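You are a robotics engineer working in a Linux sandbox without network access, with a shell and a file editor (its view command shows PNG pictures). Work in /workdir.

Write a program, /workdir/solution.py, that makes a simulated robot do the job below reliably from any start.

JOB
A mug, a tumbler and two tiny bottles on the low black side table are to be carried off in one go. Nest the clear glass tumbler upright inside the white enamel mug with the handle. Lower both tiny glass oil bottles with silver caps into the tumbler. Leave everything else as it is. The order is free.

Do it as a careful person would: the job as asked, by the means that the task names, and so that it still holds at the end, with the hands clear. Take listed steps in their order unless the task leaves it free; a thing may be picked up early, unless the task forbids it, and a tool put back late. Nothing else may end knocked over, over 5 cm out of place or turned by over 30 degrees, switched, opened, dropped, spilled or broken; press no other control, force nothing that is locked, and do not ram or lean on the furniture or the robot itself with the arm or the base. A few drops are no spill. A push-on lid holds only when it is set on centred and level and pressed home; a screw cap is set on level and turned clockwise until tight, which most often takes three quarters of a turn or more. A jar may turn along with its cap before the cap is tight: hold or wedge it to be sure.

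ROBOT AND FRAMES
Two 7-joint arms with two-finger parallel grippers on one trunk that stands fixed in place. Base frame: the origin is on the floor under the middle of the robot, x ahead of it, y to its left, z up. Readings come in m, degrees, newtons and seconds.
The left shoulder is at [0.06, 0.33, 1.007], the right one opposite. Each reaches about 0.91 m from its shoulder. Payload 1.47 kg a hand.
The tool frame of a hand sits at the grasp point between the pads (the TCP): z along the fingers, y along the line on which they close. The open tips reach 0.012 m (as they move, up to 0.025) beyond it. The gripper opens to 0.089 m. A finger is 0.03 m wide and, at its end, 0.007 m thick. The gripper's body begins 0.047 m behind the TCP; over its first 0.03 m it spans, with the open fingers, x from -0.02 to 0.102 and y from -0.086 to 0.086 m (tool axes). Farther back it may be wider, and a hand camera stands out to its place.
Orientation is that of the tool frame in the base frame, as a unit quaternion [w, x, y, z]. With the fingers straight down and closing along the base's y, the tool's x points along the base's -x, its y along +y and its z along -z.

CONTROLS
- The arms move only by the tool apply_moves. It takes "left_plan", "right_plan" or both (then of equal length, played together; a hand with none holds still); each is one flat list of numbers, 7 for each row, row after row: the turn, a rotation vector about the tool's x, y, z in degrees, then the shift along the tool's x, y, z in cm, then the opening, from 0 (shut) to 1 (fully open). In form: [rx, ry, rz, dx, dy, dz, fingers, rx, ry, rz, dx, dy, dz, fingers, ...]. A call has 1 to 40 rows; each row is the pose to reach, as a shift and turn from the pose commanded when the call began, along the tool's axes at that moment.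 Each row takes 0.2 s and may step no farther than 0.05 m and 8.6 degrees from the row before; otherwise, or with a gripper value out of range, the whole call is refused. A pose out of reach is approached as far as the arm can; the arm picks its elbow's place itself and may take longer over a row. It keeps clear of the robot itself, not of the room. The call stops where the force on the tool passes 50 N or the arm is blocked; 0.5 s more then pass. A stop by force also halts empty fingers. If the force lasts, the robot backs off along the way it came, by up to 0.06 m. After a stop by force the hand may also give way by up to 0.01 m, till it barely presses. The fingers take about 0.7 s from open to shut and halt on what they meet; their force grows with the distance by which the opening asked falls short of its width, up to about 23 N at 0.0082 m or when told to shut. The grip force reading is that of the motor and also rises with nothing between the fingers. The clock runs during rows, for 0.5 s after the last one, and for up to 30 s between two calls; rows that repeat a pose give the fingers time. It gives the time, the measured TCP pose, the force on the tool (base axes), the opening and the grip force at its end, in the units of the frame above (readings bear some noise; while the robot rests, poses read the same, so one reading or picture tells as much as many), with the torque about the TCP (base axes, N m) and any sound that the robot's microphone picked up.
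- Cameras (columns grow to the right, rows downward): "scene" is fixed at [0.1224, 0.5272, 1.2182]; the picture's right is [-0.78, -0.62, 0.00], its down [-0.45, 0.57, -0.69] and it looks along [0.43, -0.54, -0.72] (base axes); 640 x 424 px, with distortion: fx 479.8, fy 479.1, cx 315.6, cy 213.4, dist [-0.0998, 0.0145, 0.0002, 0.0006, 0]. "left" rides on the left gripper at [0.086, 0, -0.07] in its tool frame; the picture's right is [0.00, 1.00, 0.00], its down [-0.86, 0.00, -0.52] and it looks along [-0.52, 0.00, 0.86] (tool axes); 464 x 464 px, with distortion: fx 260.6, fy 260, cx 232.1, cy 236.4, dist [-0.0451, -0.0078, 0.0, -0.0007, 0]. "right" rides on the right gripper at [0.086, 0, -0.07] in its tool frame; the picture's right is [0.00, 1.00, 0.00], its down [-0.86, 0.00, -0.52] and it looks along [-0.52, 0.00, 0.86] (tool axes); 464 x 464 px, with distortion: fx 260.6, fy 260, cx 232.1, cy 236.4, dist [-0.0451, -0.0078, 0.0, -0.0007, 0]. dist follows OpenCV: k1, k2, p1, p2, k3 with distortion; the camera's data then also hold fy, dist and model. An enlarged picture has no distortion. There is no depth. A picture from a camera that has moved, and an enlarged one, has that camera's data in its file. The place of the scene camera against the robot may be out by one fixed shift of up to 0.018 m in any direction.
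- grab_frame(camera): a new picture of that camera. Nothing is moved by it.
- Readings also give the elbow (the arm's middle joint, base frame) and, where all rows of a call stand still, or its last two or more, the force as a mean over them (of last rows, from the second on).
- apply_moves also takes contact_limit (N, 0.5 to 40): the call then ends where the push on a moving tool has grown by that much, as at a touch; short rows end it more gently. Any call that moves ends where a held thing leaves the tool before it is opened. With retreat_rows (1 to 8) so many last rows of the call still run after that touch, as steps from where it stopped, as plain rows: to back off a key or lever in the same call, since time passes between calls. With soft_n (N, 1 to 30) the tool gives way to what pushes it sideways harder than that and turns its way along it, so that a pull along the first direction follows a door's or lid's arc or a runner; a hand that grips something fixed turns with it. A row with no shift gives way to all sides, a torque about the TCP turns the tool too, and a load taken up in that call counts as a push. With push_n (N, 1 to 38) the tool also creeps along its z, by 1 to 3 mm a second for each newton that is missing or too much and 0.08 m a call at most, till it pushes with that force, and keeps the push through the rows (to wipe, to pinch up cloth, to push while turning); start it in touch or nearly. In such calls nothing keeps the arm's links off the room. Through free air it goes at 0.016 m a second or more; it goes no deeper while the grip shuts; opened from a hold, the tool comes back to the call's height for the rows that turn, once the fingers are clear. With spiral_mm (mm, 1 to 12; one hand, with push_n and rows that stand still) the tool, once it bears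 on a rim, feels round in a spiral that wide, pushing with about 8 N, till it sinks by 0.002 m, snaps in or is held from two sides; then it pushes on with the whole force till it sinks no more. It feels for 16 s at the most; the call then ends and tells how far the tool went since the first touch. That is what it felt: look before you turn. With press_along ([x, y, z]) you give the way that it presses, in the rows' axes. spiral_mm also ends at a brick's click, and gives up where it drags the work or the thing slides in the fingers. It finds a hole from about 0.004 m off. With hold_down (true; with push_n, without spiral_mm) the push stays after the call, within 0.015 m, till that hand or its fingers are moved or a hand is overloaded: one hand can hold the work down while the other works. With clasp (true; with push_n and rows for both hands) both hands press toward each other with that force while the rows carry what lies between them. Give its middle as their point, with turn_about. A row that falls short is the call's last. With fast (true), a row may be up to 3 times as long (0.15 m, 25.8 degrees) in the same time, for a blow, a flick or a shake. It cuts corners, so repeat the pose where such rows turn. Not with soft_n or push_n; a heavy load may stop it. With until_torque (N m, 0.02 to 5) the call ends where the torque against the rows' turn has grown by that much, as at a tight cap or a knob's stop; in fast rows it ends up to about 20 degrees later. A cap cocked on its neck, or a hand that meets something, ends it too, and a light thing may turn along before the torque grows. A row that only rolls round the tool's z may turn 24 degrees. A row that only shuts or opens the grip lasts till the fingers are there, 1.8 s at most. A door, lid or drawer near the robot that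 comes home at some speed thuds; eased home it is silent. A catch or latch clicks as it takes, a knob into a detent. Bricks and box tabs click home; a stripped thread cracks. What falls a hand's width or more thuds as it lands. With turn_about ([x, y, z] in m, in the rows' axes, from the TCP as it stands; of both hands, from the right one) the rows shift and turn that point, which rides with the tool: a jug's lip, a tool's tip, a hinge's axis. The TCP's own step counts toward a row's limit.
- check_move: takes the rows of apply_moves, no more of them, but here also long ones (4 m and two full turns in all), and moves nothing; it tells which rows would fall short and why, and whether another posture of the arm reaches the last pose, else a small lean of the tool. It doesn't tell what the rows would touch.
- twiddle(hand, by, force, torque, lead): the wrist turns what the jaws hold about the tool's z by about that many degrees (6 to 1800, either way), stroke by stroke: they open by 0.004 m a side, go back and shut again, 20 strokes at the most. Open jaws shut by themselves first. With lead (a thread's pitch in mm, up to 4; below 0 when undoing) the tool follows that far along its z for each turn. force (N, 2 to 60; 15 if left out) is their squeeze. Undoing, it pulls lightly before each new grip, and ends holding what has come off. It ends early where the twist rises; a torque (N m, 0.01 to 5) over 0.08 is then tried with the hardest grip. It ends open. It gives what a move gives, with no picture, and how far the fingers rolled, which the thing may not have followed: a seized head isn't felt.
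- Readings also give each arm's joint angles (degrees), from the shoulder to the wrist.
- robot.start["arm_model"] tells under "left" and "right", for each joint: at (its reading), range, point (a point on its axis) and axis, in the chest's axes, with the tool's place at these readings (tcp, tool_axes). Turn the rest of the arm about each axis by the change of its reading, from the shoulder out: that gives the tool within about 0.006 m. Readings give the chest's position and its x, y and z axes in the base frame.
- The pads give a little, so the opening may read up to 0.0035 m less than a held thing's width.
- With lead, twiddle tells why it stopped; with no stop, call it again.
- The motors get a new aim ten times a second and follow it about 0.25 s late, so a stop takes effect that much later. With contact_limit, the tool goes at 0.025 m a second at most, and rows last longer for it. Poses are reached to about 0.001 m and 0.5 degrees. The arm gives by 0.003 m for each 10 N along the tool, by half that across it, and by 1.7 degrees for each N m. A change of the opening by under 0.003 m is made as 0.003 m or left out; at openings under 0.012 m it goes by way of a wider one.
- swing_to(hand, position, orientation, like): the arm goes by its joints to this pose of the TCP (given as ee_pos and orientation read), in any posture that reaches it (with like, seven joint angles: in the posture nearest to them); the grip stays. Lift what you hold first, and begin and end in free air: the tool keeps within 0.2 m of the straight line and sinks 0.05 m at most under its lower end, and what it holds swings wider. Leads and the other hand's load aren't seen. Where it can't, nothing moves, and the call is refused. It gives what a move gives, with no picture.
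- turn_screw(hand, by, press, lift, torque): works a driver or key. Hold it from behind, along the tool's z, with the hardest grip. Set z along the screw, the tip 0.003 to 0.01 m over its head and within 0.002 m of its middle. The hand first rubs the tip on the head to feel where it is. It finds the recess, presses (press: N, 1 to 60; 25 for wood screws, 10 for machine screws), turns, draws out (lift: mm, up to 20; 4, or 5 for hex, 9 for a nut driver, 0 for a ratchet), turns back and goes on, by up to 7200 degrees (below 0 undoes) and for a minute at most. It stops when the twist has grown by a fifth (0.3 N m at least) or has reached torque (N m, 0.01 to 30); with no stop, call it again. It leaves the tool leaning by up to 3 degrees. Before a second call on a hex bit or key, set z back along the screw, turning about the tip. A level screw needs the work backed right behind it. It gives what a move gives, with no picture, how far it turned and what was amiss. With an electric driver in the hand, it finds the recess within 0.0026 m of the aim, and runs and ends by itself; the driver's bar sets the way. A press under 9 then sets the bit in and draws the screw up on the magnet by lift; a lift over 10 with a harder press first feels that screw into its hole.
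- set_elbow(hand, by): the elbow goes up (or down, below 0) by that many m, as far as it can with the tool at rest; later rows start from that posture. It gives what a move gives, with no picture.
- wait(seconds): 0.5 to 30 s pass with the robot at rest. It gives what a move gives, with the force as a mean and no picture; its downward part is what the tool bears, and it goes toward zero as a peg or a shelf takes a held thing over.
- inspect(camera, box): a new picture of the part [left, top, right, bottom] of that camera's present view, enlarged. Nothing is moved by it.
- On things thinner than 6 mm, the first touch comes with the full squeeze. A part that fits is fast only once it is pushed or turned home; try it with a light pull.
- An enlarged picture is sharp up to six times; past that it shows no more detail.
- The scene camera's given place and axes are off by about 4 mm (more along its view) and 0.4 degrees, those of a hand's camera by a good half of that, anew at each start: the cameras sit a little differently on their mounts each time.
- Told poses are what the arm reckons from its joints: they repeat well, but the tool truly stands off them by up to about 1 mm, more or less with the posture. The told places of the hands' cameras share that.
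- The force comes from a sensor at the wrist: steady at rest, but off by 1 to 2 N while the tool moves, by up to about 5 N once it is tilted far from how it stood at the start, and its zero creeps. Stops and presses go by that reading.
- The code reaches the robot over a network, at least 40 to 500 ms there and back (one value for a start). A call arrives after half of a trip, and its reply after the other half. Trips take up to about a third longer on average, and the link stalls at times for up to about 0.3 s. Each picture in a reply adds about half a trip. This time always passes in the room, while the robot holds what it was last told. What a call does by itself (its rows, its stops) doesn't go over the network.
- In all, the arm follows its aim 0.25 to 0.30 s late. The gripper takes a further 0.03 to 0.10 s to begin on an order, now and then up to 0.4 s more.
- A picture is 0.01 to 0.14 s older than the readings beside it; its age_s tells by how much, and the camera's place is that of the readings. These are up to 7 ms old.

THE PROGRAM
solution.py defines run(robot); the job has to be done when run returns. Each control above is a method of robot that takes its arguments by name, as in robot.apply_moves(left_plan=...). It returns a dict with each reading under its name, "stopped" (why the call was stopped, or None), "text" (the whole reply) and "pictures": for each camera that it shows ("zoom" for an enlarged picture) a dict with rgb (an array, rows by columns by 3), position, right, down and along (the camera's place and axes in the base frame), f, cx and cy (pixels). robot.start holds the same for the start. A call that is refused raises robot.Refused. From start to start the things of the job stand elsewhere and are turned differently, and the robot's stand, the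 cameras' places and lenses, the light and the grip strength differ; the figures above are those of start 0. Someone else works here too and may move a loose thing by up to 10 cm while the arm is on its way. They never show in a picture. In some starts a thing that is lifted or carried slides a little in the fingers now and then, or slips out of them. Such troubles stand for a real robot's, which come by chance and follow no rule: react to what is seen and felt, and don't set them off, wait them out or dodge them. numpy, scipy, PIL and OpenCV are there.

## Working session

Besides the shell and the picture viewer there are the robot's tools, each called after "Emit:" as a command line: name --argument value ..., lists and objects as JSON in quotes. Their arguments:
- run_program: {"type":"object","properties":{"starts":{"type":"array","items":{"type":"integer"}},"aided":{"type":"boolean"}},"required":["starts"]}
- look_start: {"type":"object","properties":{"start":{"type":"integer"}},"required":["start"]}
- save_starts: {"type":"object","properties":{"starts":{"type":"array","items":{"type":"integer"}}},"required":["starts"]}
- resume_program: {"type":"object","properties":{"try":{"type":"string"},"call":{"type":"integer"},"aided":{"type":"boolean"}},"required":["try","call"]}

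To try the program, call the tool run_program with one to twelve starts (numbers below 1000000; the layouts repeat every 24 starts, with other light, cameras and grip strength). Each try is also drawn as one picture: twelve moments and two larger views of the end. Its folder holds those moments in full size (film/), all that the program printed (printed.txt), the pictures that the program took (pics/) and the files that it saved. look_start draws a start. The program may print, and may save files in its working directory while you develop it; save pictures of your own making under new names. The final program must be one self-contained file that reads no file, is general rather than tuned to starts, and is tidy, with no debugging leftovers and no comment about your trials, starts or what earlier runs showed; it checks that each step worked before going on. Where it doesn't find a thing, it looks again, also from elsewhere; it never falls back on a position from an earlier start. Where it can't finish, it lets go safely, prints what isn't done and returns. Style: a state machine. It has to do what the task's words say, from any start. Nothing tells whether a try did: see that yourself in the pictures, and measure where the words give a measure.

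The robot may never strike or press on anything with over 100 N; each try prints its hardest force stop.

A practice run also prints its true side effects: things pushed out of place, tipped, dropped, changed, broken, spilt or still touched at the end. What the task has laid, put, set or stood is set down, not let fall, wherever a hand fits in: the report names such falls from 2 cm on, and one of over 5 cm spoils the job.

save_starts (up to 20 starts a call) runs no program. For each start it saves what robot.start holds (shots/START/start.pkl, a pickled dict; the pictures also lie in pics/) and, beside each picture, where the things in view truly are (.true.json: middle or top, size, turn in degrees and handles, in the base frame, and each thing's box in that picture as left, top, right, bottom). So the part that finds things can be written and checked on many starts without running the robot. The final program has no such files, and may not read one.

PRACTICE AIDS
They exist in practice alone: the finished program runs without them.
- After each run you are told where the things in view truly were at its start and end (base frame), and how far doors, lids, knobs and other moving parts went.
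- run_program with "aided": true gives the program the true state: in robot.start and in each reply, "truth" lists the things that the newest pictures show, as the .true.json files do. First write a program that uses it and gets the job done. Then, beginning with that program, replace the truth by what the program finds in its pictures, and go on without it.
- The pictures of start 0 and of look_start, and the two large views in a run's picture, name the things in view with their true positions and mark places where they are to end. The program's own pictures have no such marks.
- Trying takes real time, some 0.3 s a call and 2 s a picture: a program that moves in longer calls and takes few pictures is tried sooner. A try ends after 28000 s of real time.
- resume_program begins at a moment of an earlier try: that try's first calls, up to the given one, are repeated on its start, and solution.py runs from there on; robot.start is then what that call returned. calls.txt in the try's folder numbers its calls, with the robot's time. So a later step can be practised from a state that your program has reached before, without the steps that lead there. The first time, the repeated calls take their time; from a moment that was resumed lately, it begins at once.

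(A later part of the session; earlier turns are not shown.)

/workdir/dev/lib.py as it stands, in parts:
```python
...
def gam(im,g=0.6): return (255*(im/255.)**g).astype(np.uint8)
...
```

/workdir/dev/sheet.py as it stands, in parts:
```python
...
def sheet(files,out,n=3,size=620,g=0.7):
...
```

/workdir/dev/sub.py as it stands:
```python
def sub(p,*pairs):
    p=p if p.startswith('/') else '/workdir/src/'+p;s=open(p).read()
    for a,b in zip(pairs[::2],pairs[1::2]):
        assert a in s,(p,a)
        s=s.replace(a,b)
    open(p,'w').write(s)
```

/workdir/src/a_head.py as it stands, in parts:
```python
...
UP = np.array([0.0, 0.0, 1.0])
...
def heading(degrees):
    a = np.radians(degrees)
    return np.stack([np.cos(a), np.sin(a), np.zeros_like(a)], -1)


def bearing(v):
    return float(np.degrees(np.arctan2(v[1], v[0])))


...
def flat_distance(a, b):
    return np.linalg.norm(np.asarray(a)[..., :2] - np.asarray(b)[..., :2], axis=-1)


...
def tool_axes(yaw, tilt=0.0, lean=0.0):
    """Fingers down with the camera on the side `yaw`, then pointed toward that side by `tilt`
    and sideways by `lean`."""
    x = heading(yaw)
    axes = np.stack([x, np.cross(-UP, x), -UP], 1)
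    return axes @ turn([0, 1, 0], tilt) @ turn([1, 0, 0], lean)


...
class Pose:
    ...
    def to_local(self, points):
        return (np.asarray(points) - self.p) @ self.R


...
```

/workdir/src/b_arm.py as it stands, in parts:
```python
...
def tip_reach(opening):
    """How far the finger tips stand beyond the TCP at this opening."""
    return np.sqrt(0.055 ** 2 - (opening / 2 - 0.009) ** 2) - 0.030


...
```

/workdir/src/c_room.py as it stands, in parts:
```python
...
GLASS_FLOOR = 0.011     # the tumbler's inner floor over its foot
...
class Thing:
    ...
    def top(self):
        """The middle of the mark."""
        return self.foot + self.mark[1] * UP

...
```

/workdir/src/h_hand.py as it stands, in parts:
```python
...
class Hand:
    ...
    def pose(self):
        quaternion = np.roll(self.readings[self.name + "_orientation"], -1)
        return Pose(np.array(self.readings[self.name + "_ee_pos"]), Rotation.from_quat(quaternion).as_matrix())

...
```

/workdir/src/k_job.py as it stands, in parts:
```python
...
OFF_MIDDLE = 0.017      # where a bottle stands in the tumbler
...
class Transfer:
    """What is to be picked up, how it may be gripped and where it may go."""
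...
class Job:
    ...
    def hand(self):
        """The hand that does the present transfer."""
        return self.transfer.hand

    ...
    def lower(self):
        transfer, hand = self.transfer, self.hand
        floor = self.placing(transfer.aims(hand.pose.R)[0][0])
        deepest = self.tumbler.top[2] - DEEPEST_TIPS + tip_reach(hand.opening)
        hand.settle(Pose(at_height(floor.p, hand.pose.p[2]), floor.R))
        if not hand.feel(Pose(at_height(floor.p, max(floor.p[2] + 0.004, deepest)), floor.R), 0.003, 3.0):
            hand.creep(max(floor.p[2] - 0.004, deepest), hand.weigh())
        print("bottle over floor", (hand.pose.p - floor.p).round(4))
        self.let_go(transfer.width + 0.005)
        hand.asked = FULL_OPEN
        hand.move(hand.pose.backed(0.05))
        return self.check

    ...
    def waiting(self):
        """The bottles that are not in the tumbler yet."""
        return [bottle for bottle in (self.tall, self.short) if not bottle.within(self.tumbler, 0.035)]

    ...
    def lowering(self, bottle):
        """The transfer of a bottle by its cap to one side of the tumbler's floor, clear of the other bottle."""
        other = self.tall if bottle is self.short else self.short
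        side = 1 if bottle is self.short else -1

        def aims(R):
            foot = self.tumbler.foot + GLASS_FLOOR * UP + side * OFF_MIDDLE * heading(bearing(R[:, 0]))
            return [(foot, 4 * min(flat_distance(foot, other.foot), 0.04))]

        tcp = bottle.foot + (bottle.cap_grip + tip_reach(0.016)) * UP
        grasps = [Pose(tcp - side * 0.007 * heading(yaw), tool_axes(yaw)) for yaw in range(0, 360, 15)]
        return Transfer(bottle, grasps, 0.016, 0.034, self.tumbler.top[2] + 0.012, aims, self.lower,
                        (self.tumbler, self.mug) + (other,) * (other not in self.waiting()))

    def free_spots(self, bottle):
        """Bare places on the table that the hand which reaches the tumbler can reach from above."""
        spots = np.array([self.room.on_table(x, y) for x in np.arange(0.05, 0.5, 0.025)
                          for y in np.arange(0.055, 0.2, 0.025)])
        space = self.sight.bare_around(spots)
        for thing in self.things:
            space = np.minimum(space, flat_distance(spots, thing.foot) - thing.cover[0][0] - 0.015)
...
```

```bash
cd /workdir; cat dev/stub/j_sight.py; cat dev/lib.py dev/build.py dev/sub.py dev/sheet.py; cat dev/fake.py
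```

```text
class Sight:
    def __init__(self, hands, room):
        self.hands, self.room = hands, room
        self.readings = hands[0].readings
        self.known = {}
        self.log = []
        self.absorb()
        for h in hands:
            def wrap(f, h=h):
                def g(control, **k):
                    r = f(control, **k)
                    self.absorb()
                    if "pictures" in r and control.__name__ in ("inspect", "grab_frame") if hasattr(control, "__name__") else False:
                        pass
                    return r
                return g
            h.call = wrap(h.call)

    def absorb(self):
        for t in self.readings.get("truth", []):
            n = t["name"]
            if n == "small oil bottle":
                n = "tall bottle" if max(t["size"]) > 0.03 else "short bottle"
            n = {"enamel mug": "mug", "hand cream tube": "tube", "wire head massager": "massager"}.get(n, n)
            if "foot_top_z" in t and n in ("mug", "tumbler", "tall bottle", "short bottle", "tube", "massager"):
                c = np.array([*t["centre"][:2], t["foot_top_z"][0]])
                if n == "mug":
                    c = c - 0.016 * heading(t["yaw"])
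                if n in self.known and n in ("mug", "tube", "massager") and flat_distance(c, self.known[n][0]) > 0.006:
                    print("  !", n, "shifted", (1000 * (c - self.known[n][0])).round(), "at", self.readings["clock"])
                if n == "tube":
                    c[2], t = 0.45, dict(t, tilt=0)
                self.known[n] = (c, t["tilt"], t["yaw"])
        self.readings["truth"] = []

    def note(self, kind, views, thing=None, **more):
        import pickle
        for v in views:
            self.log.append(dict(kind=kind, thing=thing and thing.name, expected=thing and thing.foot, hand=v.hand.name, rgb=v.rgb.astype(np.uint8), told=(v.told.p, v.told.R),
                                 tool=(v.tool.p, v.tool.R), focal=v.focal, centre=v.centre, dist=v.dist, visible=v.visible > 0, known=dict(self.known), clock=self.readings["clock"], **more))
        pickle.dump(self.log, open("log.pkl", "wb"))

    def find_table(self, views):
        R = turn(UP, -45)
        self.room.table = Pose(at_height(self.known["mug"][0], 0) - R @ [0.085, 0.258, 0], R)
        self.note("table", views)

    def find_things(self, views):
        self.note("survey", views)
        for t in self.room.things:
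            if t.name in self.known:
                if t.foot is not None and np.linalg.norm(t.foot - self.known[t.name][0]) > 0.003:
                    print("  survey", t.name, (1000 * (self.known[t.name][0] - t.foot)).round(), "tilt", self.known[t.name][1], self.room.table.to_local(self.known[t.name][0]).round(3))
                t.foot = self.known[t.name][0]
                if self.known[t.name][1] > 30:
                    print("  LYING", t.name)
                    raise SystemExit

    def confirm(self, hand, thing):
        view = hand.close_view(thing.top, thing.mark[0] + 0.025)
        self.note("confirm", [view], thing, loaded=bool(hand.load))
        new, tilt, yaw = self.known[thing.name]
        if np.linalg.norm(new - thing.foot) > 0.0025 or tilt > 2:
            print("  confirm", thing.name, (1000 * (new - thing.foot)).round(1), "tilt", tilt, "at", self.readings["clock"])
        if flat_distance(new, thing.foot) > 0.015 or tilt > 30:
            return False
        thing.foot = new
        return True

    def check_load(self, hand):
        thing, foot = hand.load.thing, hand.pose.to_base(hand.load.offset)
        view = hand.close_view(foot + thing.mark[1] * (0.75 if thing.name == "tumbler" else 0.6) * UP, thing.mark[0] + 0.025)
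        self.note("held", [view], thing, foot=foot)
        new, tilt, yaw = self.known[thing.name]
        if np.linalg.norm(new - foot) > 0.002 or tilt > 1:
            print("  SLID", thing.name, (1000 * (new - foot) @ hand.pose.R).round(1), "tilt", tilt)
            hand.load.offset = hand.pose.to_local(new)

    def find_mug_again(self, hand):
        self.note("seek", [hand.wide_view()])
        mug = self.room.things[0]
        for t in self.room.things[:4]:
            if t is not hand.load.thing:
                t.foot = self.known[t.name][0]
        return True

    def look_into(self, hand):
        tumbler = self.room.things[1]
        self.note("into", [hand.close_view(tumbler.top, 0.05)])
        for t in self.room.things[2:4]:
            new, tilt, yaw = self.known[t.name]
            if t.within(tumbler, 0.035):
                print("  inside", t.name, (1000 * (new - t.foot)).round(1), "tilt", tilt)
            t.foot = new

    def bare_around(self, spots):
        return flat_distance(spots, self.room.on_table(0.127, 0.118)) - 0.04


import json,pickle,numpy as np,cv2
from scipy.spatial.transform import Rotation as Rot
S=np.sqrt(.5)
U=np.array([S,-S,0]);V=np.array([S,S,0]);Z=np.array([0,0,1.])
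RR=np.stack([U,V,Z],1)
def start(s): return pickle.load(open(f'/workdir/shots/{s}/start.pkl','rb'))
def truth(s):
    th={}
    for c in ['scene','left','right']:
        for t in json.load(open(f'/workdir/shots/{s}/pics/000_{c}.true.json'))['things']:
            th[(t['name'],tuple(t['centre']))]=t
    return list(th.values())
def origin(s):
    m=[t for t in truth(s) if t['name']=='enamel mug'][0]['centre']
    g=0.05*S
    o0=np.array([0.4674,0.2822,0])
    d=np.round((np.array(m)[:2]-[0.456,0.2935])/g)*g
    return o0+[d[0],d[1],0]
def r2b(s,p): return origin(s)+np.asarray(p,float)@RR.T
def b2r(s,p): return (np.asarray(p,float)-origin(s))@RR
def proj(c,P):
    P=np.asarray(P,float)-c['position']
    x=P@np.array(c['right']);y=P@np.array(c['down']);z=P@np.array(c['along'])
    x=x/z;y=y/z
    if 'dist' in c and c['dist'] is not None:
        k1,k2,p1,p2,k3=c['dist'];r=np.minimum(x*x+y*y,2.5)
        g=1+k1*r+k2*r*r+k3*r**3
        x,y=x*g+2*p1*x*y+p2*(r+2*x*x),y*g+p1*(r+2*y*y)+2*p2*x*y
    return np.stack([c['f']*x+c['cx'],c.get('fy',c['f'])*y+c['cy']],-1)
def ray(c,px):
    K=np.array([[c['f'],0,c['cx']],[0,c.get('fy',c['f']),c['cy']],[0,0,1]])
    p=cv2.undistortPointsIter(np.array(px,float).reshape(-1,1,2),K,np.array(c.get('dist',[0]*5),float),None,None,(3,30,1e-9))[:,0]
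    d=p[:,:1]*np.array(c['right'])+p[:,1:]*np.array(c['down'])+np.array(c['along'])
    d/=np.linalg.norm(d,axis=1,keepdims=True)
    return d[0] if np.ndim(px)==1 else d
def onz(c,px,z):
    d=ray(c,px);return c['position']+d*((z-c['position'][2])/d[...,2])[...,None]
def tri(os_,ds):
    A=0;b=0
    for o,d in zip(os_,ds):
        M=np.eye(3)-np.outer(d,d);A=A+M;b=b+M@o
    p=np.linalg.solve(A,b)
    return p,[np.linalg.norm(np.cross(p-o,d)) for o,d in zip(os_,ds)]
def loadpic(p):
    c=json.load(open(p[:-4]+'.json'))
    for k in ['position','right','down','along']: c[k]=np.array(c[k])
    c['rgb']=cv2.imread(p)[...,::-1].copy();return c
def gam(im,g=0.6): return (255*(im/255.)**g).astype(np.uint8)
import glob
def load_src(g,upto='zz'):
    for f in sorted(glob.glob('/workdir/src/*.py')):
        if f.split('/')[-1][0]<=upto: exec(compile(open(f).read(),f,'exec'),g)
import glob,sys,os
files={os.path.basename(f):f for f in glob.glob('/workdir/src/*.py')}
for extra in sys.argv[1:]:
    files[os.path.basename(extra)]=extra
s=''.join(open(files[k]).read() for k in sorted(files))
open('/workdir/solution.py','w').write(s)
print(len(s.splitlines()),'lines')
def sub(p,*pairs):
    p=p if p.startswith('/') else '/workdir/src/'+p;s=open(p).read()
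    for a,b in zip(pairs[::2],pairs[1::2]):
        assert a in s,(p,a)
        s=s.replace(a,b)
    open(p,'w').write(s)
import cv2,numpy as np,sys
def sheet(files,out,n=3,size=620,g=0.7):
    ims=[]
    for f in files:
        im=cv2.imread(f) if isinstance(f,str) else f
        if isinstance(f,str): im=(255*(im/255.)**g).astype(np.uint8)
        s=size/max(im.shape[:2]);im=cv2.resize(im,None,fx=s,fy=s,interpolation=cv2.INTER_CUBIC if s>1 else cv2.INTER_AREA)
        im=cv2.copyMakeBorder(im,0,size-im.shape[0],0,size-im.shape[1],0)
        if isinstance(f,str): cv2.putText(im,f.split('/')[-1],(5,18),0,0.55,(0,255,255),1)
        ims.append(im)
    while len(ims)%n: ims.append(ims[0]*0)
    cv2.imwrite(out,np.vstack([np.hstack(ims[i:i+n]) for i in range(0,len(ims),n)]),[1,92])
if __name__=='__main__':
    sheet(sys.argv[3:],'/workdir/dev/sheet.jpg',int(sys.argv[1]),int(sys.argv[2]))
"""kinematic fake robot for dry runs of the planner"""
import sys,time
from lib import *
exec(open('/workdir/solution.py').read())
class Fake:
    class Refused(Exception): pass
    def __init__(s,n):
        s.start=start(n);s.n=n;s.st=dict(s.start);s.start['truth']=truth(n)
        ch=Pose(np.array(s.st['chest position']),np.array(s.st['chest axes']).T)
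        s.arm={h:Arm(s.st['arm_model'][h],ch) for h in('left','right')};s.log=[];s.t=0
    def put(s,h,q):
        P=s.arm[h].pose(q);s.st[h+'_ee_pos']=P.p.tolist();s.st[h+'_orientation']=np.roll(Rot.from_matrix(P.R).as_quat(),1).tolist();s.st[h+'_joint angles']=np.degrees(q).tolist();s.st['stopped']=None
    def swing_to(s,hand,position,orientation,like):
        s.put(hand,np.radians(like));s.log.append('s');return dict(s.st)
    def apply_moves(s,left_plan=None,right_plan=None,contact_limit=None):
        h='left' if left_plan else 'right';rows=np.reshape(left_plan or right_plan,(-1,7))
        q=np.radians(s.st[h+'_joint angles']);P=s.arm[h].pose(q)
        assert len(rows)<=40
        pr=np.zeros(7)
        for r in rows:
            assert np.linalg.norm(r[3:6]-pr[3:6])<5 and (Rot.from_rotvec(r[:3],degrees=True).inv()*Rot.from_rotvec(pr[:3],degrees=True)).magnitude()*57.3<8.6
            pr=r
            q,ok=s.arm[h].solve(P.to_base(r[3:6]/100)[None],(P.R@Rot.from_rotvec(r[:3],degrees=True).as_matrix())[None],q[None]);q=q[0]
            if not ok[0]: print('   SHORT',h)
        s.put(h,q);o=rows[-1,6]*FULL_OPEN
        s.st[h+'_opening']=o+0.008 if min(abs(o-w+SQUEEZE) for w in(0.08,0.024,0.016))<1e-4 else o
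        s.st[h+'_mean force']=[0,0,0]
        s.log.append('m');return dict(s.st)
    def grab_frame(s,camera): s.log.append('G');return dict(s.st)
    def inspect(s,camera,box): s.log.append('Z');return dict(s.st,pictures={'zoom':s.start['pictures'][camera]})
def confirm(self,hand,thing):
    if thing.name.endswith('bottle') and thing.foot[2]<0.455: thing.foot[2]=0.45
    if thing.name=='tumbler' and thing.foot[2]>0.455: thing.foot[2]=0.471
    return True
Sight.confirm=confirm
Sight.note=Sight.check_load=Sight.look_into=lambda *a,**k:None
_ft=Sight.find_things
def ft(self,views):
    _ft(self,views);self.room.things[4].foot = self.room.on_table(0.35, 0.098);self.room.things[5].foot = self.room.on_table(0.496, 0.213)
Sight.find_things=ft
Job.recover=lambda self:None
if __name__=='__main__':
  for n in map(int,sys.argv[1:]):
    t=time.time();f=Fake(n);print('=== start',n);j=Job(f);j.run()
    print(''.join(f.log),round(time.time()-t,1))
```

```bash
cd /workdir; cat src/b_arm.py src/i_plan.py
```

```text
# ---------------------------------------------------------------- the arms' shape and motion

def tip_reach(opening):
    """How far the finger tips stand beyond the TCP at this opening."""
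    return np.sqrt(0.055 ** 2 - (opening / 2 - 0.009) ** 2) - 0.030


def hand_spheres(opening):
    """Spheres (x, y, z, radius in the tool frame) that cover the gripper and its camera."""
    tip, half = tip_reach(opening), opening / 2
    swing = np.arcsin((half - 0.009) / 0.055) + np.radians(33)
    spheres = []
    for side in (-1, 1):
        for x in (-0.0105, 0.0, 0.0105):
            spheres += [(x, side * (half + 0.003 + back / 20), tip - back, 0.004 + back / 25)
                        for back in (0.004, 0.013, 0.023, 0.033)]
        spheres += [(x, side * (half + 0.011), tip - 0.046, 0.010) for x in (-0.008, 0.008)]
        spheres += [(0, side * (half + 0.026), tip - 0.061, 0.012),
                    (0, side * (0.035 + 0.044 * np.sin(swing)), -0.091 + 0.044 * np.cos(swing), 0.012)]
        spheres += [(0, side * 0.030, -0.068, 0.027), (0, side * 0.022, -0.100, 0.035),
                    (0, side * 0.012, -0.132, 0.040)]
    spheres += [(0, 0, -0.068, 0.027), (-0.040, 0, -0.105, 0.028), (0, -0.044, -0.165, 0.015),
                (0.088, 0, -0.076, 0.022), (0.066, 0, -0.094, 0.012), (0.048, 0, -0.108, 0.012),
                (0, 0, -0.170, 0.041), (0, 0, -0.205, 0.045), (0, 0, -0.245, 0.052)]
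    return np.array(spheres)


class Arm:
    """Kinematics of one arm for batches of joint angles (radians), in the base frame."""

    def __init__(self, model, chest):
        self.zero = np.radians(model["at"])
        self.low, self.high = np.radians(model["range"]).T
        self.points = chest.to_base(model["point"])
        self.axes = unit(np.array(model["axis"]) @ chest.R.T)
        self.tcp = chest.to_base(model["tcp"])
        self.tool = Rotation.from_matrix(chest.R @ np.array(model["tool_axes"]).T).as_matrix()
        self.cross = [np.cross(np.eye(3), axis) for axis in self.axes]
        self.shoulder = self.points[1]
        upper, elbow, wrist = self.points[2:5]
        fore = self.axes[4] * ((elbow - wrist) @ self.axes[4])
        links = [(1, self.shoulder + (upper - self.shoulder) * k, 0.080) for k in (0.0, 0.3, 0.6)]
        links += [(3, elbow + self.axes[3] * k, 0.085) for k in (-0.035, 0.035)]
        links += [(3, wrist + fore * k, 0.062) for k in (0.9, 0.7, 0.55)]
        links += [(4, wrist + fore * k, 0.070) for k in (0.38, 0.2)]
        links += [(4, wrist + self.axes[5] * k, 0.056) for k in (-0.035, 0.0, 0.035)]
        self.link_index = [link[0] for link in links]
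        self.link_centres = np.array([link[1] for link in links])
        self.link_radii = np.array([link[2] for link in links])

    def frames(self, q):
        """Rotation and shift of each link against the arm's reference posture."""
        R = np.broadcast_to(np.eye(3), (len(q), 3, 3))
        t = np.zeros((len(q), 3))
        out = []
        for j, K in enumerate(self.cross):
            a = (q[:, j] - self.zero[j])[:, None, None]
            joint = np.eye(3) + np.sin(a) * K + (1 - np.cos(a)) * (K @ K)
            turned = R @ joint
            t = t + R @ self.points[j] - turned @ self.points[j]
            R = turned
            out.append((R, t))
        return out

    def forward(self, q):
        R, t = self.frames(q)[-1]
        return R @ self.tcp + t, R @ self.tool

    def pose(self, q):
        p, R = self.forward(q[None])
        return Pose(p[0], R[0])

    def solve(self, p, R, q, held=None):
        """Joint angles near q for the tool poses p, R, and whether each pose is reached.
        The joint `held` keeps its angle."""
        q, margin = np.array(q, float), np.radians(4)
        reached, todo = np.zeros(len(q), bool), np.arange(len(q))
        for _ in range(24):
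            frames = self.frames(q[todo])
            tcp = frames[-1][0] @ self.tcp + frames[-1][1]
            spin = Rotation.from_matrix(R[todo] @ (frames[-1][0] @ self.tool).transpose(0, 2, 1)).as_rotvec()
            error = np.concatenate([p[todo] - tcp, 0.25 * spin], 1)
            size = np.linalg.norm(error, axis=1)
            axes = np.stack([F @ self.axes[j] * (j != held) for j, (F, _) in enumerate(frames)], 1)
            points = np.stack([F @ self.points[j] + t for j, (F, t) in enumerate(frames)], 1)
            J = np.concatenate([np.cross(axes, tcp[:, None] - points), 0.25 * axes], 2)
            damping = (1e-5 + 0.02 * size)[:, None, None] * np.eye(6)
            step = (J @ np.linalg.solve(J.transpose(0, 2, 1) @ J + damping, error[..., None]))[..., 0]
            step /= np.maximum(1, np.abs(step).max(1, keepdims=True) / 0.4)
            q[todo] = np.clip(q[todo] + step, self.low + margin, self.high - margin)
            reached[todo] = size < 5e-4
            todo = todo[size >= 5e-4]
            if not len(todo):
                break
        return q, reached & (self.stretch(q) < MOST_STRETCH)

    def stretch(self, q):
        """Distance from the shoulder to the wrist; it is largest with a straight elbow."""
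        R, t = self.frames(q)[4]
        return np.linalg.norm(R @ self.points[4] + t - self.shoulder, axis=1)

    def spheres(self, q, on_tool):
        """Centres (n, m, 3) and radii (m) of the links' spheres followed by those on the tool."""
        frames = self.frames(q)
        links = [frames[j][0] @ c + frames[j][1] for j, c in zip(self.link_index, self.link_centres)]
        R, t = frames[-1]
        tool = (self.tcp + on_tool[:, :3] @ self.tool.T) @ R.transpose(0, 2, 1) + t[:, None]
        return (np.concatenate([np.stack(links, 1), tool], 1),
                np.concatenate([self.link_radii, on_tool[:, 3]]))


# ---------------------------------------------------------------- planning

class Planner:
    """Finds postures and ways for a hand that keep clear of the room and of the other arm.
    A `shape` is the list of spheres on the tool; `ignore` names things that it may touch."""

    def __init__(self, room):
        self.room = room
        self.random = np.random.default_rng(0)

    def gaps(self, hand, joints, shape, ignore=(), other=None):
        """For each posture, the least distance to the room and, if it is given, to the other arm."""
        centres, radii = hand.arm.spheres(joints, shape)
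        distance = self.room.distance(centres, ignore)
        if other:
            theirs, sizes = other.arm.spheres(other.joints[None], hand_spheres(other.opening))
            for centre, size in zip(theirs[0][sizes > 0.011], sizes[sizes > 0.011]):
                distance = np.minimum(distance, np.linalg.norm(centres - centre, axis=-1) - size - 0.03)
        return (distance - radii).min(1)

    def postures(self, hand, p, R, shape, ignore=(), swivel=0.0):
        """Elbow-up postures for the poses p, R with the third joint at `swivel`, and their gaps
        (-inf where a pose is out of reach)."""
        arm = hand.arm
        seeds = np.tile([0.0, 1.0, swivel, 1.9, 0, 0.2, 0], (len(p), 1))
        now, wanted = (tcp - 0.25 * axes[:, :, 2] - arm.shoulder for tcp, axes in (arm.forward(seeds), (p, R)))
        seeds[:, 0] = (np.arctan2(wanted[:, 1], wanted[:, 0]) - np.arctan2(now[:, 1], now[:, 0])) * arm.axes[0][2]
        spin = Rotation.from_matrix(arm.forward(seeds)[1].transpose(0, 2, 1) @ R).as_quat(canonical=True)
        seeds[:, 6] = 2 * np.arctan2(spin[:, 2], spin[:, 3]) * np.sign(arm.axes[6] @ arm.tool[:, 2])
        joints, reached = arm.solve(p, R, seeds, held=2)
        gap = np.full(len(p), -np.inf)
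        gap[reached] = self.gaps(hand, joints[reached], shape, ignore)
        return joints, gap

    def straight(self, hand, joints, shift, shape, ignore):
        """Shift the tool from each posture. Returns the postures at the end, the least gaps on the
        way and the gaps at the end."""
        p, R = hand.arm.forward(joints)
        least = np.full(len(p), np.inf)
        for share in (1 / 3, 2 / 3, 1):
            joints, reached = hand.arm.solve(p + share * shift, R, joints, held=2)
            last = np.where(reached, self.gaps(hand, joints, shape, ignore), -np.inf)
            least = np.minimum(least, last)
        return joints, least, last

    def ways_out(self, hand, joints, shape, ignore=()):
        """From each posture, the best straight shift into air free enough for a swing. Returns the
        postures at the ends and the least gaps on the ways (-inf where there is none)."""
        ends, gap, merit = joints.copy(), np.full(len(joints), -np.inf), np.full(len(joints), -np.inf)
        for shift in 0.07 * np.vstack([UP, UP + heading(np.arange(0, 360, 45.0))]):
            todo = np.flatnonzero(merit < 1.5 * SWING_GAP)
            if len(todo):
                there, least, last = self.straight(hand, joints[todo], shift, shape, ignore)
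                rating = np.where(last > SWING_GAP, least + 0.1 * last, -np.inf)
                better = rating > merit[todo]
                chosen = todo[better]
                ends[chosen], gap[chosen], merit[chosen] = there[better], least[better], rating[better]
        return ends, gap

    def approaches(self, hand, poses, shape, ignore=(), swivel=0.0):
        """Rate the ways to the poses from free air; each ends along the fingers. Returns their
        merits (-inf where there is none) and the postures in which they begin."""
        p, R = np.array([pose.p for pose in poses]), np.array([pose.R for pose in poses])
        joints, gap = self.postures(hand, p, R, shape, ignore, swivel)
        strain = (np.maximum(hand.arm.stretch(joints) - 0.62, 0) / 5
                  + np.maximum(np.abs(joints[:, 6]) - np.radians(110), 0) / 100)
        live = np.flatnonzero(gap > LEAST_GAP)
        if len(live):
            behind, near, _ = self.straight(hand, joints[live], -LOOK_BACK * R[live, :, 2], shape, ignore)
            joints[live], far = self.ways_out(hand, behind, shape, ignore)
            gap[live] = np.minimum(gap[live], np.minimum(near, far))
        return np.where(gap > LEAST_GAP, np.minimum(gap, SWING_GAP) - strain, -np.inf), joints

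    def swing_way(self, hand, goal, other):
        """Postures that take the empty hand to `goal` along straight lines in joint space, or None."""
        start, shape = hand.joints, hand_spheres(hand.opening)

        def least_gap(a, b, steps=24):
            joints = (a + (b - a) * np.linspace(0, 1, steps)[:, None, None]).reshape(-1, 7)
            return self.gaps(hand, joints, shape, other=other).reshape(steps, -1).min(0)

        needed = min(SWING_GAP, least_gap(start, goal, 2)[0] - 0.002)
        if least_gap(start, goal)[0] > needed:
            return [goal]
        for spread in (0.15, 0.25, 0.4, 0.4, 0.6, 0.6):
            vias = start + (goal - start) * self.random.random((150, 1))
            vias += spread * self.random.normal(size=vias.shape) * [1, 1, 0.3, 1, 0.3, 0.7, 1]
            vias = np.clip(vias, hand.arm.low + 0.2, hand.arm.high - 0.2)
            roomy = (hand.arm.stretch(vias) < MOST_STRETCH) & (least_gap(vias, vias, 1) > 1.5 * SWING_GAP)
            firsts, seconds = (vias[roomy & (least_gap(end, vias) > needed)] for end in (start, goal))
            ways = np.array([(start, a, b, goal) for a in firsts for b in seconds])
            if len(ways):
                length = np.linalg.norm(np.diff(ways, axis=1), axis=2).sum(1)
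                ways = ways[np.argsort(length)[::1 + len(ways) // 200]]
                clear = ways[least_gap(ways[:, 1], ways[:, 2]) > needed]
                if len(clear):
                    return list(clear[0, 1:])
        return None

    def margins(self, hand, joints, gap):
        """The gaps, but no more than what is left of the arm's reach."""
        return np.minimum(gap, MOST_STRETCH - hand.arm.stretch(joints) + LEAST_GAP)

    def follow(self, hand, joints, poses, shape, ignore):
        """The least margin that the arm keeps on its way from this posture through the poses."""
        way = [joints]
        for pose in poses:
            solved, reached = hand.arm.solve(pose.p[None], pose.R[None], way[-1][None], held=2)
            if not reached[0]:
                return -np.inf
            way.append(solved[0])
        way = np.array(way[1:])
        return self.margins(hand, way, self.gaps(hand, way, shape, ignore)).min()

    def level_way(self, hand, start, joints, goals, merits, shape, ignore):
        """A way over the table to one of the goals that only shifts level and turns about the
        vertical, so that what is held stays upright. Returns its poses and its least margin."""
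        cell, spins = 0.0125, np.arange(-SPINS, SPINS + 1, 15.0)
        table = self.room.table
        ends = table.to_local([pose.p for pose in [start, *goals]])
        xs, ys = (np.arange(ends[0, k] % cell, ends[:, k].max() + 0.05, cell) for k in (0, 1))
        S, X, Y = np.meshgrid(spins, xs[xs > ends[:, 0].min() - 0.05], ys, indexing="ij")
        p = table.to_base(np.column_stack([X.ravel(), Y.ravel(), np.full(X.size, ends[0, 2])]))
        R = Rotation.from_rotvec(S.reshape(-1, 1) * UP, degrees=True).as_matrix() @ start.R
        postures, gap = self.postures(hand, p, R, shape, ignore, joints[2])
        gap = np.minimum(self.margins(hand, postures, gap), self.room.from_edge(p + R @ shape[-1, :3]) - 0.018)

        def node(pose):
            spin = bearing((pose.R @ start.R.T)[:, 0])
            return np.argmin(flat_distance(p, pose.p) + np.abs(S.ravel() - spin))

        first = node(start)
        gap[first] = max(gap[first], LEAST_GAP)
        graph = grid_graph(S.shape, 1 + (0.015 / np.clip(gap, 1e-4, 0.03)) ** 2, gap > 0, postures)
        cost, before = dijkstra(graph, directed=False, indices=first, return_predecessors=True)
        rating = merits - 2e-5 * cost[[node(goal) for goal in goals]]
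        for k in np.argsort(-rating)[:min(4, np.isfinite(rating).sum())]:
            nodes = [node(goals[k])]
            while nodes[0] != first:
                nodes.insert(0, before[nodes[0]])
            track = ndimage.convolve1d(np.column_stack([p[nodes], S.ravel()[nodes]]), [0.15, 0.7, 0.15], axis=0)
            way = [start]
            for pose in [Pose(row[:3], turn(UP, row[3]) @ start.R) for row in track[1:-1]] + [goals[k]]:
                way += poses_between(way[-1], pose, 0.022, 7.6)
            margin = self.follow(hand, joints, way[1:], shape, ignore)
            if margin > 0:
                return way[1:], margin
        return None, -np.inf


def grid_graph(size, toll, free, postures):
    """The graph that joins the free cells of a 3-D grid to neighbours with a like posture."""
    index = np.arange(len(toll)).reshape(size)
    edges = []
    for step in itertools.product((-1, 0, 1), repeat=3):
        if step > (0, 0, 0):
            a, b = (index[tuple(slice(max(-way * d, 0), n - max(way * d, 0)) for d, n in zip(step, size))].ravel()
                    for way in (1, -1))
            change = np.abs(postures[a] - postures[b]).max(1)
            keep = free[a] & free[b] & (change < 0.6)
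            weight = (np.linalg.norm(step) + change) * (toll[a] + toll[b])
            edges.append((weight[keep], a[keep], b[keep]))
    weight, a, b = map(np.concatenate, zip(*edges))
    return coo_matrix((weight, (a, b)), (len(toll), len(toll))).tocsr()
```

```bash
cd /workdir/dev; cat > /tmp/e.py <<'EOF'
from sub import sub
sub('k_job.py','''        side = 1 if bottle is self.short else -1

        def aims(R):
            foot = self.tumbler.foot + GLASS_FLOOR * UP + side * OFF_MIDDLE * heading(bearing(R[:, 0]))
            return [(foot, 4 * min(flat_distance(foot, other.foot), 0.04))]

        tcp = bottle.foot + (bottle.cap_grip + tip_reach(0.016)) * UP
        grasps = [Pose(tcp - side * 0.007 * heading(yaw), tool_axes(yaw)) for yaw in range(0, 360, 15)]
        return Transfer(bottle, grasps, 0.016, 0.034, self.tumbler.top[2] + 0.012, aims, self.lower,
                        (self.tumbler, self.mug) + (other,) * (other not in self.waiting()))
''','''        side = 1 if bottle is self.short else -1
        second = other not in self.waiting()

        def astray(yaw):
            """By how many degrees a tool at this yaw misses the side that the other bottle leaves free."""
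            return second * np.abs((yaw - bearing(side * (self.tumbler.foot - other.foot)) + 180) % 360 - 180)

        def aims(R):
            yaw = bearing(R[:, 0])
            return [(self.tumbler.foot + GLASS_FLOOR * UP + side * OFF_MIDDLE * heading(yaw), -6e-4 * astray(yaw))]

        yaws = np.arange(0, 360, 15)
        tcp = bottle.foot + (bottle.cap_grip + tip_reach(0.016)) * UP
        grasps = [Pose(tcp - side * 0.007 * heading(yaw), tool_axes(yaw)) for yaw in yaws]
        return Transfer(bottle, grasps, 0.016, 0.034, self.tumbler.top[2] + 0.012, aims, self.lower,
                        (self.tumbler, self.mug) + (other,) * second, -6e-4 * np.maximum(astray(yaws) - 75, 0))
''',
'''        print("bottle over floor", (hand.pose.p - floor.p).round(4))
''','''        print("bottle over floor", (hand.pose.p - floor.p).round(4), [hand.pose.to_local(b.foot).round(3) for b in (self.tall, self.short)])
''')
EOF
PYTHONPATH=. python3 /tmp/e.py; python3 build.py stub/j_sight.py; python3 fake.py 0 1 3 5 6 9 10 18 2>&1 | cut -c1-170
```

```text
1328 lines
=== start 0
grasp tumbler left 0.012 -75 0 [ 24.  43.   0. 114.  -0.  23. -96.]
seat heights [0.0038] -0.0062
grasp tall bottle right 0.0051 80 45 [  8.  68.   0. 118. -24. -51.  -4.]
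the tall bottle is let go without a touch
set down [-0.     -0.     -0.0058]
grasp tall bottle left 0.012 60 0 [ 24.  39.   0. 130.  -0.  11.  39.]
bottle over floor [-0.      0.     -0.0037] [array([-0.143,  0.14 ,  0.092]), array([-0.12 ,  0.434,  0.092])]
grasp short bottle right 0.0129 50 45 [ 24.  70.   0. 117.  17. -52.   3.]
the short bottle is let go without a touch
set down [-0.     -0.     -0.0058]
grasp short bottle left 0.012 45 0 [ 33.  44.   0. 123.  -0.  13.  33.]
bottle over floor [-0.     0.     0.012] [array([-0.027, -0.   ,  0.063]), array([-0.163,  0.14 ,  0.091])]
The tumbler is nested in the mug and both bottles are in the tumbler.
mGmGssGsGssGsssGsGsGsmmmmmmmmmmmmmmmmmmmmmmmmmmmmmmmmmmmmmmmmmssssssmmmmmmmmmmmmmmmmmmmmmmmmmmssssssmmmmmmmmmmmmmmmmmmmmmmmmmssssssmmmmmmmmmmmmmmmmmmmmmmmmmmsssssmmmmmmmm
=== start 1
grasp tumbler left 0.012 -25 0 [ 22.  29.   0. 148.  -0.   4. -48.]
seat heights [0.0038] -0.0062
grasp tall bottle right 0.0056 80 45 [ 37.  69.   0. 111.   2. -45.   0.]
the tall bottle is let go without a touch
set down [-0.     -0.     -0.0058]
grasp tall bottle left 0.012 -60 0 [ 30.  51.   0. 102.  -0.  27. -75.]
bottle over floor [-0.     -0.     -0.0037] [array([ 0.428, -0.007,  0.092]), array([ 0.451, -0.104,  0.092])]
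grasp short bottle left 0.0054 50 45 [ 34.  82.  26.  85.  61. -57. -34.]
the short bottle is let go without a touch
set down [-0.      0.     -0.0058]
grasp short bottle left 0.012 30 0 [  3.  40.   0. 135.  -0.   5. -12.]
bottle over floor [-0.    -0.     0.012] [array([-0.027,  0.   ,  0.063]), array([ 0.15 , -0.002,  0.091])]
The tumbler is nested in the mug and both bottles are in the tumbler.
mGmGssGssGssGssssGsGsGsmmmmmmmmmmmmmmmmmmmmmmmmmmmmmmmmmmmmmmmmmsssssmmmmmmmmmmmmmmmmmmmmmmmmmmsssssmmmmmmmmmmmmmmmmmmmmmmmmmssssmmmmmmmmmmmmmmmmmmmmmmmmmmmssmmmmmmmmmmmm
=== start 3
grasp tumbler left 0.012 -35 0 [ 71.  44. -26. 120.  44.  26. -70.]
seat heights [0.0038] -0.0062
grasp tall bottle right 0.0056 80 45 [-25.  74.  26. 109. -25. -30. -34.]
the tall bottle is let go without a touch
set down [-0.     -0.     -0.0058]
grasp tall bottle left 0.012 60 0 [ 54.  53. -26. 105.  42.  31.  15.]
bottle over floor [-0.      0.     -0.0037] [array([-0.143,  0.14 ,  0.092]), array([-0.12 ,  0.434,  0.092])]
grasp short bottle right 0.0129 50 45 [ 11.  72.   0. 108.   6. -44.  -0.]
the short bottle is let go without a touch
set down [-0.     -0.     -0.0058]
grasp short bottle left 0.012 45 0 [ 60.  59. -26.  97.  42.  34.   9.]
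bottle over floor [-0.     0.     0.012] [array([-0.027,  0.   ,  0.063]), array([-0.163,  0.14 ,  0.091])]
The tumbler is nested in the mug and both bottles are in the tumbler.
mGmGsssssGsGssGssssGsGssGsmmmmmmmmmmmmmmmmmmmmmmmmmmmmmmmmmmmmmmmmmsssssmmmmmmmmmmmmmmmmmmmmmmmmmmsssssmmmmmmmmmmmmmmmmmmmmmmmmmssssssmmmmmmmmmmmmmmmmmmmmmmmmmmsssssmmmmm
=== start 5
grasp tumbler left 0.012 -75 0 [ 22.  37.   0. 128.   0.  16. -98.]
seat heights [0.0038] -0.0062
grasp tall bottle right 0.0054 80 35 [ 18.  60.   0. 124. -16. -38.  -2.]
the tall bottle is let go without a touch
set down [-0.     -0.     -0.0058]
grasp tall bottle left 0.012 -75 0 [ 41.  63.   0.  77.   0.  40. -79.]
bottle over floor [-0.      0.     -0.0037] [array([ 0.368, -0.215,  0.092]), array([ 0.34 , -0.311,  0.092])]
grasp short bottle right 0.0129 50 45 [ 33.  70.   0. 120.  24. -54.   5.]
the short bottle is let go without a touch
set down [-0.     -0.     -0.0058]
grasp short bottle left 0.012 0 0 [ 20.  40.   0. 134.   0.   6. -25.]
bottle over floor [-0.     0.     0.012] [array([-0.027,  0.   ,  0.063]), array([ 0.115, -0.061,  0.091])]
The tumbler is nested in the mug and both bottles are in the tumbler.
mGmGssGssGssGsssGsGsGsmmmmmmmmmmmmmmmmmmmmmmmmmmmmmmmmmmmmmmmmmsssssmmmmmmmmmmmmmmmmmmmmmmmmmmssssssmmmmmmmmmmmmmmmmmmmmmmmmmssssssmmmmmmmmmmmmmmmmmmmmmmmmmmsssssmmmmmmmm
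=== start 6
grasp tumbler left 0.012 -55 0 [ 16.  25.   0. 164.  -0.  -8. -84.]
seat heights [0.0038] -0.0062
grasp tall bottle right 0.0047 80 45 [ 45.  69.   0. 112.  10. -46.   0.]
the tall bottle is let go without a touch
set down [-0.     -0.     -0.0058]
grasp tall bottle left 0.012 -60 0 [ 29.  45.   0. 115.   0.  20. -77.]
bottle over floor [-0.     -0.     -0.0037] [array([ 0.428, -0.007,  0.092]), array([ 0.451, -0.105,  0.092])]
grasp short bottle left 0.0129 50 45 [ 54.  72.   0. 106.  61. -44.  -3.]
the short bottle is let go without a touch
set down [-0.      0.     -0.0058]
grasp short bottle left 0.012 -60 0 [ 32.  44.   0. 123.   0.  13. -73.]
bottle over floor [-0.    -0.     0.012] [array([-0.027,  0.   ,  0.063]), array([ 0.429, -0.019,  0.091])]
The tumbler is nested in the mug and both bottles are in the tumbler.
mGmGssGssGssGssssGsGsGsmmmmmmmmmmmmmmmmmmmmmmmmmmmmmmmmmmmmmmmmmsssssmmmmmmmmmmmmmmmmmmmmmmmmmmsssssmmmmmmmmmmmmmmmmmmmmmmmmmssssmmmmmmmmmmmmmmmmmmmmmmmmmmssmmmmmmmmmmmmm
=== start 9
grasp tumbler left 0.0095 -75 0 [ 35.  53.   0.  92.  -0.  35. -85.]
seat heights [0.0038] -0.0062
grasp tall bottle right 0.0025 80 45 [  3.  75.  26. 106.   2. -39. -36.]
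the tall bottle is let go without a touch
set down [-0.     -0.     -0.0058]
grasp tall bottle left 0.012 60 0 [ 10.  39.   0. 129.  -0.  12.  25.]
bottle over floor [-0.     -0.     -0.0037] [array([-0.143,  0.14 ,  0.092]), array([-0.119,  0.434,  0.092])]
grasp short bottle right 0.0052 50 35 [ 57.  75. -26.  82. 124.  -2. -74.]
   SHORT right
   SHORT right
   SHORT right
   SHORT right
   SHORT right
   SHORT right
   SHORT right
   SHORT right
   SHORT right
   SHORT right
   SHORT right
   SHORT right
the short bottle is let go without a touch
set down [-0.     -0.     -0.0058]
grasp short bottle left 0.012 105 0 [32. 68.  0. 70. -0. 42. 92.]
bottle over floor [-0.    -0.     0.012] [array([-0.027,  0.   ,  0.063]), array([-0.213,  0.365,  0.091])]
The tumbler is nested in the mug and both bottles are in the tumbler.
mGmGsssGssGssGssssGsGsGsmmmmmmmmmmmmmmmmmmmmmmmmmmmmmmmmmmmmmmmmmmssssssmmmmmmmmmmmmmmmmmmmmmmmmmmsssssmmmmmmmmmmmmmmmmmmmmmmmmmsssssmmmmmmmmmmmmmmmmmmmmmmmmmmmmssssssmmm
=== start 10
grasp tumbler left 0.0107 105 12 [  7.  31.   0. 154. -85. -11. 151.]
seat heights [0.0038] -0.0062
grasp tall bottle right 0.0042 80 45 [ 34.  68.   0. 128.  -1. -61.  -0.]
the tall bottle is let go without a touch
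set down [-0.     -0.     -0.0058]
grasp tall bottle left 0.012 -60 0 [ 40.  49.   0. 107.  -0.  24. -65.]
bottle over floor [-0.     -0.     -0.0037] [array([ 0.412, -0.115,  0.092]), array([ 0.409, -0.215,  0.092])]
grasp short bottle right 0.0134 50 45 [ 50.  70.   0. 121.  39. -53.  10.]
the short bottle is let go without a touch
set down [-0.     -0.     -0.0058]
grasp short bottle left 0.012 -75 0 [ 46.  50.   0. 108.  -0.  22. -74.]
bottle over floor [-0.    -0.     0.012] [array([-0.027,  0.   ,  0.063]), array([ 0.392, -0.115,  0.091])]
The tumbler is nested in the mug and both bottles are in the tumbler.
mGmGssGssGssGssssGsGssGsmmmmmmmmmmmmmmmmmmmmmmmmmmmmmmmmmmmmmmmmmssssssmmmmmmmmmmmmmmmmmmmmmmmmmmssssssmmmmmmmmmmmmmmmmmmmmmmmmmsssssmmmmmmmmmmmmmmmmmmmmmmmmmmssssssmmmmm
=== start 18
grasp tumbler left 0.012 -85 0 [ 40.  28.   0. 151.  -0.   1. -90.]
seat heights [0.0038] -0.0062
grasp tall bottle right 0.0056 80 45 [ 25.  68.   0. 126.  -8. -59.  -3.]
the tall bottle is let go without a touch
set down [-0.     -0.     -0.0058]
grasp tall bottle left 0.012 -75 0 [ 41.  55.   0.  94.  -0.  31. -79.]
bottle over floor [-0.     -0.     -0.0037] [array([ 0.412, -0.115,  0.092]), array([ 0.409, -0.216,  0.092])]
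grasp short bottle right 0.0129 50 45 [ 41.  70.   0. 121.  31. -54.   8.]
the short bottle is let go without a touch
set down [-0.     -0.     -0.0058]
grasp short bottle left 0.012 -75 0 [ 46.  57.   0.  94.  -0.  29. -74.]
bottle over floor [-0.    -0.     0.012] [array([-0.027,  0.   ,  0.063]), array([ 0.392, -0.115,  0.091])]
The tumbler is nested in the mug and both bottles are in the tumbler.
mGmGssGssGssGsssGsGsGsmmmmmmmmmmmmmmmmmmmmmmmmmmmmmmmmmmmmmmmmmsssssmmmmmmmmmmmmmmmmmmmmmmmmmmssssssmmmmmmmmmmmmmmmmmmmmmmmmmssssssmmmmmmmmmmmmmmmmmmmmmmmmmmssssssmmmmmmm
```

```bash
cd /workdir/dev; cat > data.py <<'EOF'
import glob,pickle,numpy as np,cv2
from lib import *
RUNS=sorted(glob.glob('/workdir/runs/01[45]_start*'))
def log(r): return pickle.load(open(r+'/log.pkl','rb'))
EOF
python3 - <<'EOF'
from data import *
from sheet import sheet
for r in RUNS:
    L=log(r);print(r.split('/')[-1],len(L),' '.join((e['kind'][:4]+(':'+e['thing'][:2] if e['thing'] else '')) for e in L[10:]))
L=log(RUNS[0])
sheet([gam(e['rgb'][...,::-1],0.7) for e in L[:10]],'sheet.jpg',4,464)
EOF
```

```text
014_start0 38 conf:tu surv surv surv surv surv surv conf:tu held:tu conf:mu conf:tu conf:mu conf:ta held:ta conf:ta conf:ta held:ta conf:tu conf:tu into conf:sh held:sh conf:sh conf:sh held:sh conf:tu conf:tu into
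014_start21 31 conf:tu held:tu conf:mu conf:tu conf:mu conf:ta held:ta conf:ta conf:ta held:ta conf:tu conf:tu into conf:sh held:sh conf:sh conf:sh held:sh conf:tu conf:tu into
014_start3 38 conf:tu surv surv surv surv surv surv conf:tu held:tu conf:mu conf:tu conf:mu conf:ta held:ta conf:ta conf:ta held:ta conf:tu conf:tu into conf:sh held:sh conf:sh conf:sh held:sh conf:tu conf:tu into
014_start9 38 conf:tu surv surv surv surv surv surv conf:tu held:tu conf:mu conf:tu conf:mu conf:ta held:ta conf:ta conf:ta held:ta conf:tu conf:tu into conf:sh held:sh conf:sh conf:sh held:sh conf:tu conf:tu into
015_start10 31 conf:tu held:tu conf:mu conf:tu conf:mu conf:ta held:ta conf:ta conf:ta held:ta conf:tu conf:tu into conf:sh held:sh conf:sh conf:sh held:sh conf:tu conf:tu into
015_start11 31 conf:tu held:tu conf:mu conf:tu conf:mu conf:ta held:ta conf:ta conf:ta held:ta conf:tu conf:tu into conf:sh held:sh conf:sh conf:sh held:sh conf:tu conf:tu into
015_start14 31 conf:tu held:tu conf:mu conf:tu conf:mu conf:ta held:ta conf:ta conf:ta held:ta conf:tu conf:tu into conf:sh held:sh conf:sh conf:sh held:sh conf:tu conf:tu into
015_start19 31 conf:tu held:tu conf:mu conf:tu conf:mu conf:ta held:ta conf:ta conf:ta held:ta conf:tu conf:tu into conf:sh held:sh conf:sh conf:sh held:sh conf:tu conf:tu into
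015_start2 31 conf:tu held:tu conf:mu conf:tu conf:mu conf:ta held:ta conf:ta conf:ta held:ta conf:tu conf:tu into conf:sh held:sh conf:sh conf:sh held:sh conf:tu conf:tu into
015_start23 31 conf:tu held:tu conf:mu conf:tu conf:mu conf:ta held:ta conf:ta conf:ta held:ta conf:tu conf:tu into conf:sh held:sh conf:sh conf:sh held:sh conf:tu conf:tu into
015_start4 31 conf:tu held:tu conf:mu conf:tu conf:mu conf:ta held:ta conf:ta conf:ta held:ta conf:tu conf:tu into conf:sh held:sh conf:sh conf:sh held:sh conf:tu conf:tu into
015_start6 31 conf:tu held:tu conf:mu conf:tu conf:mu conf:ta held:ta conf:ta conf:ta held:ta conf:tu conf:tu into conf:sh held:sh conf:sh conf:sh held:sh conf:tu conf:tu into
```

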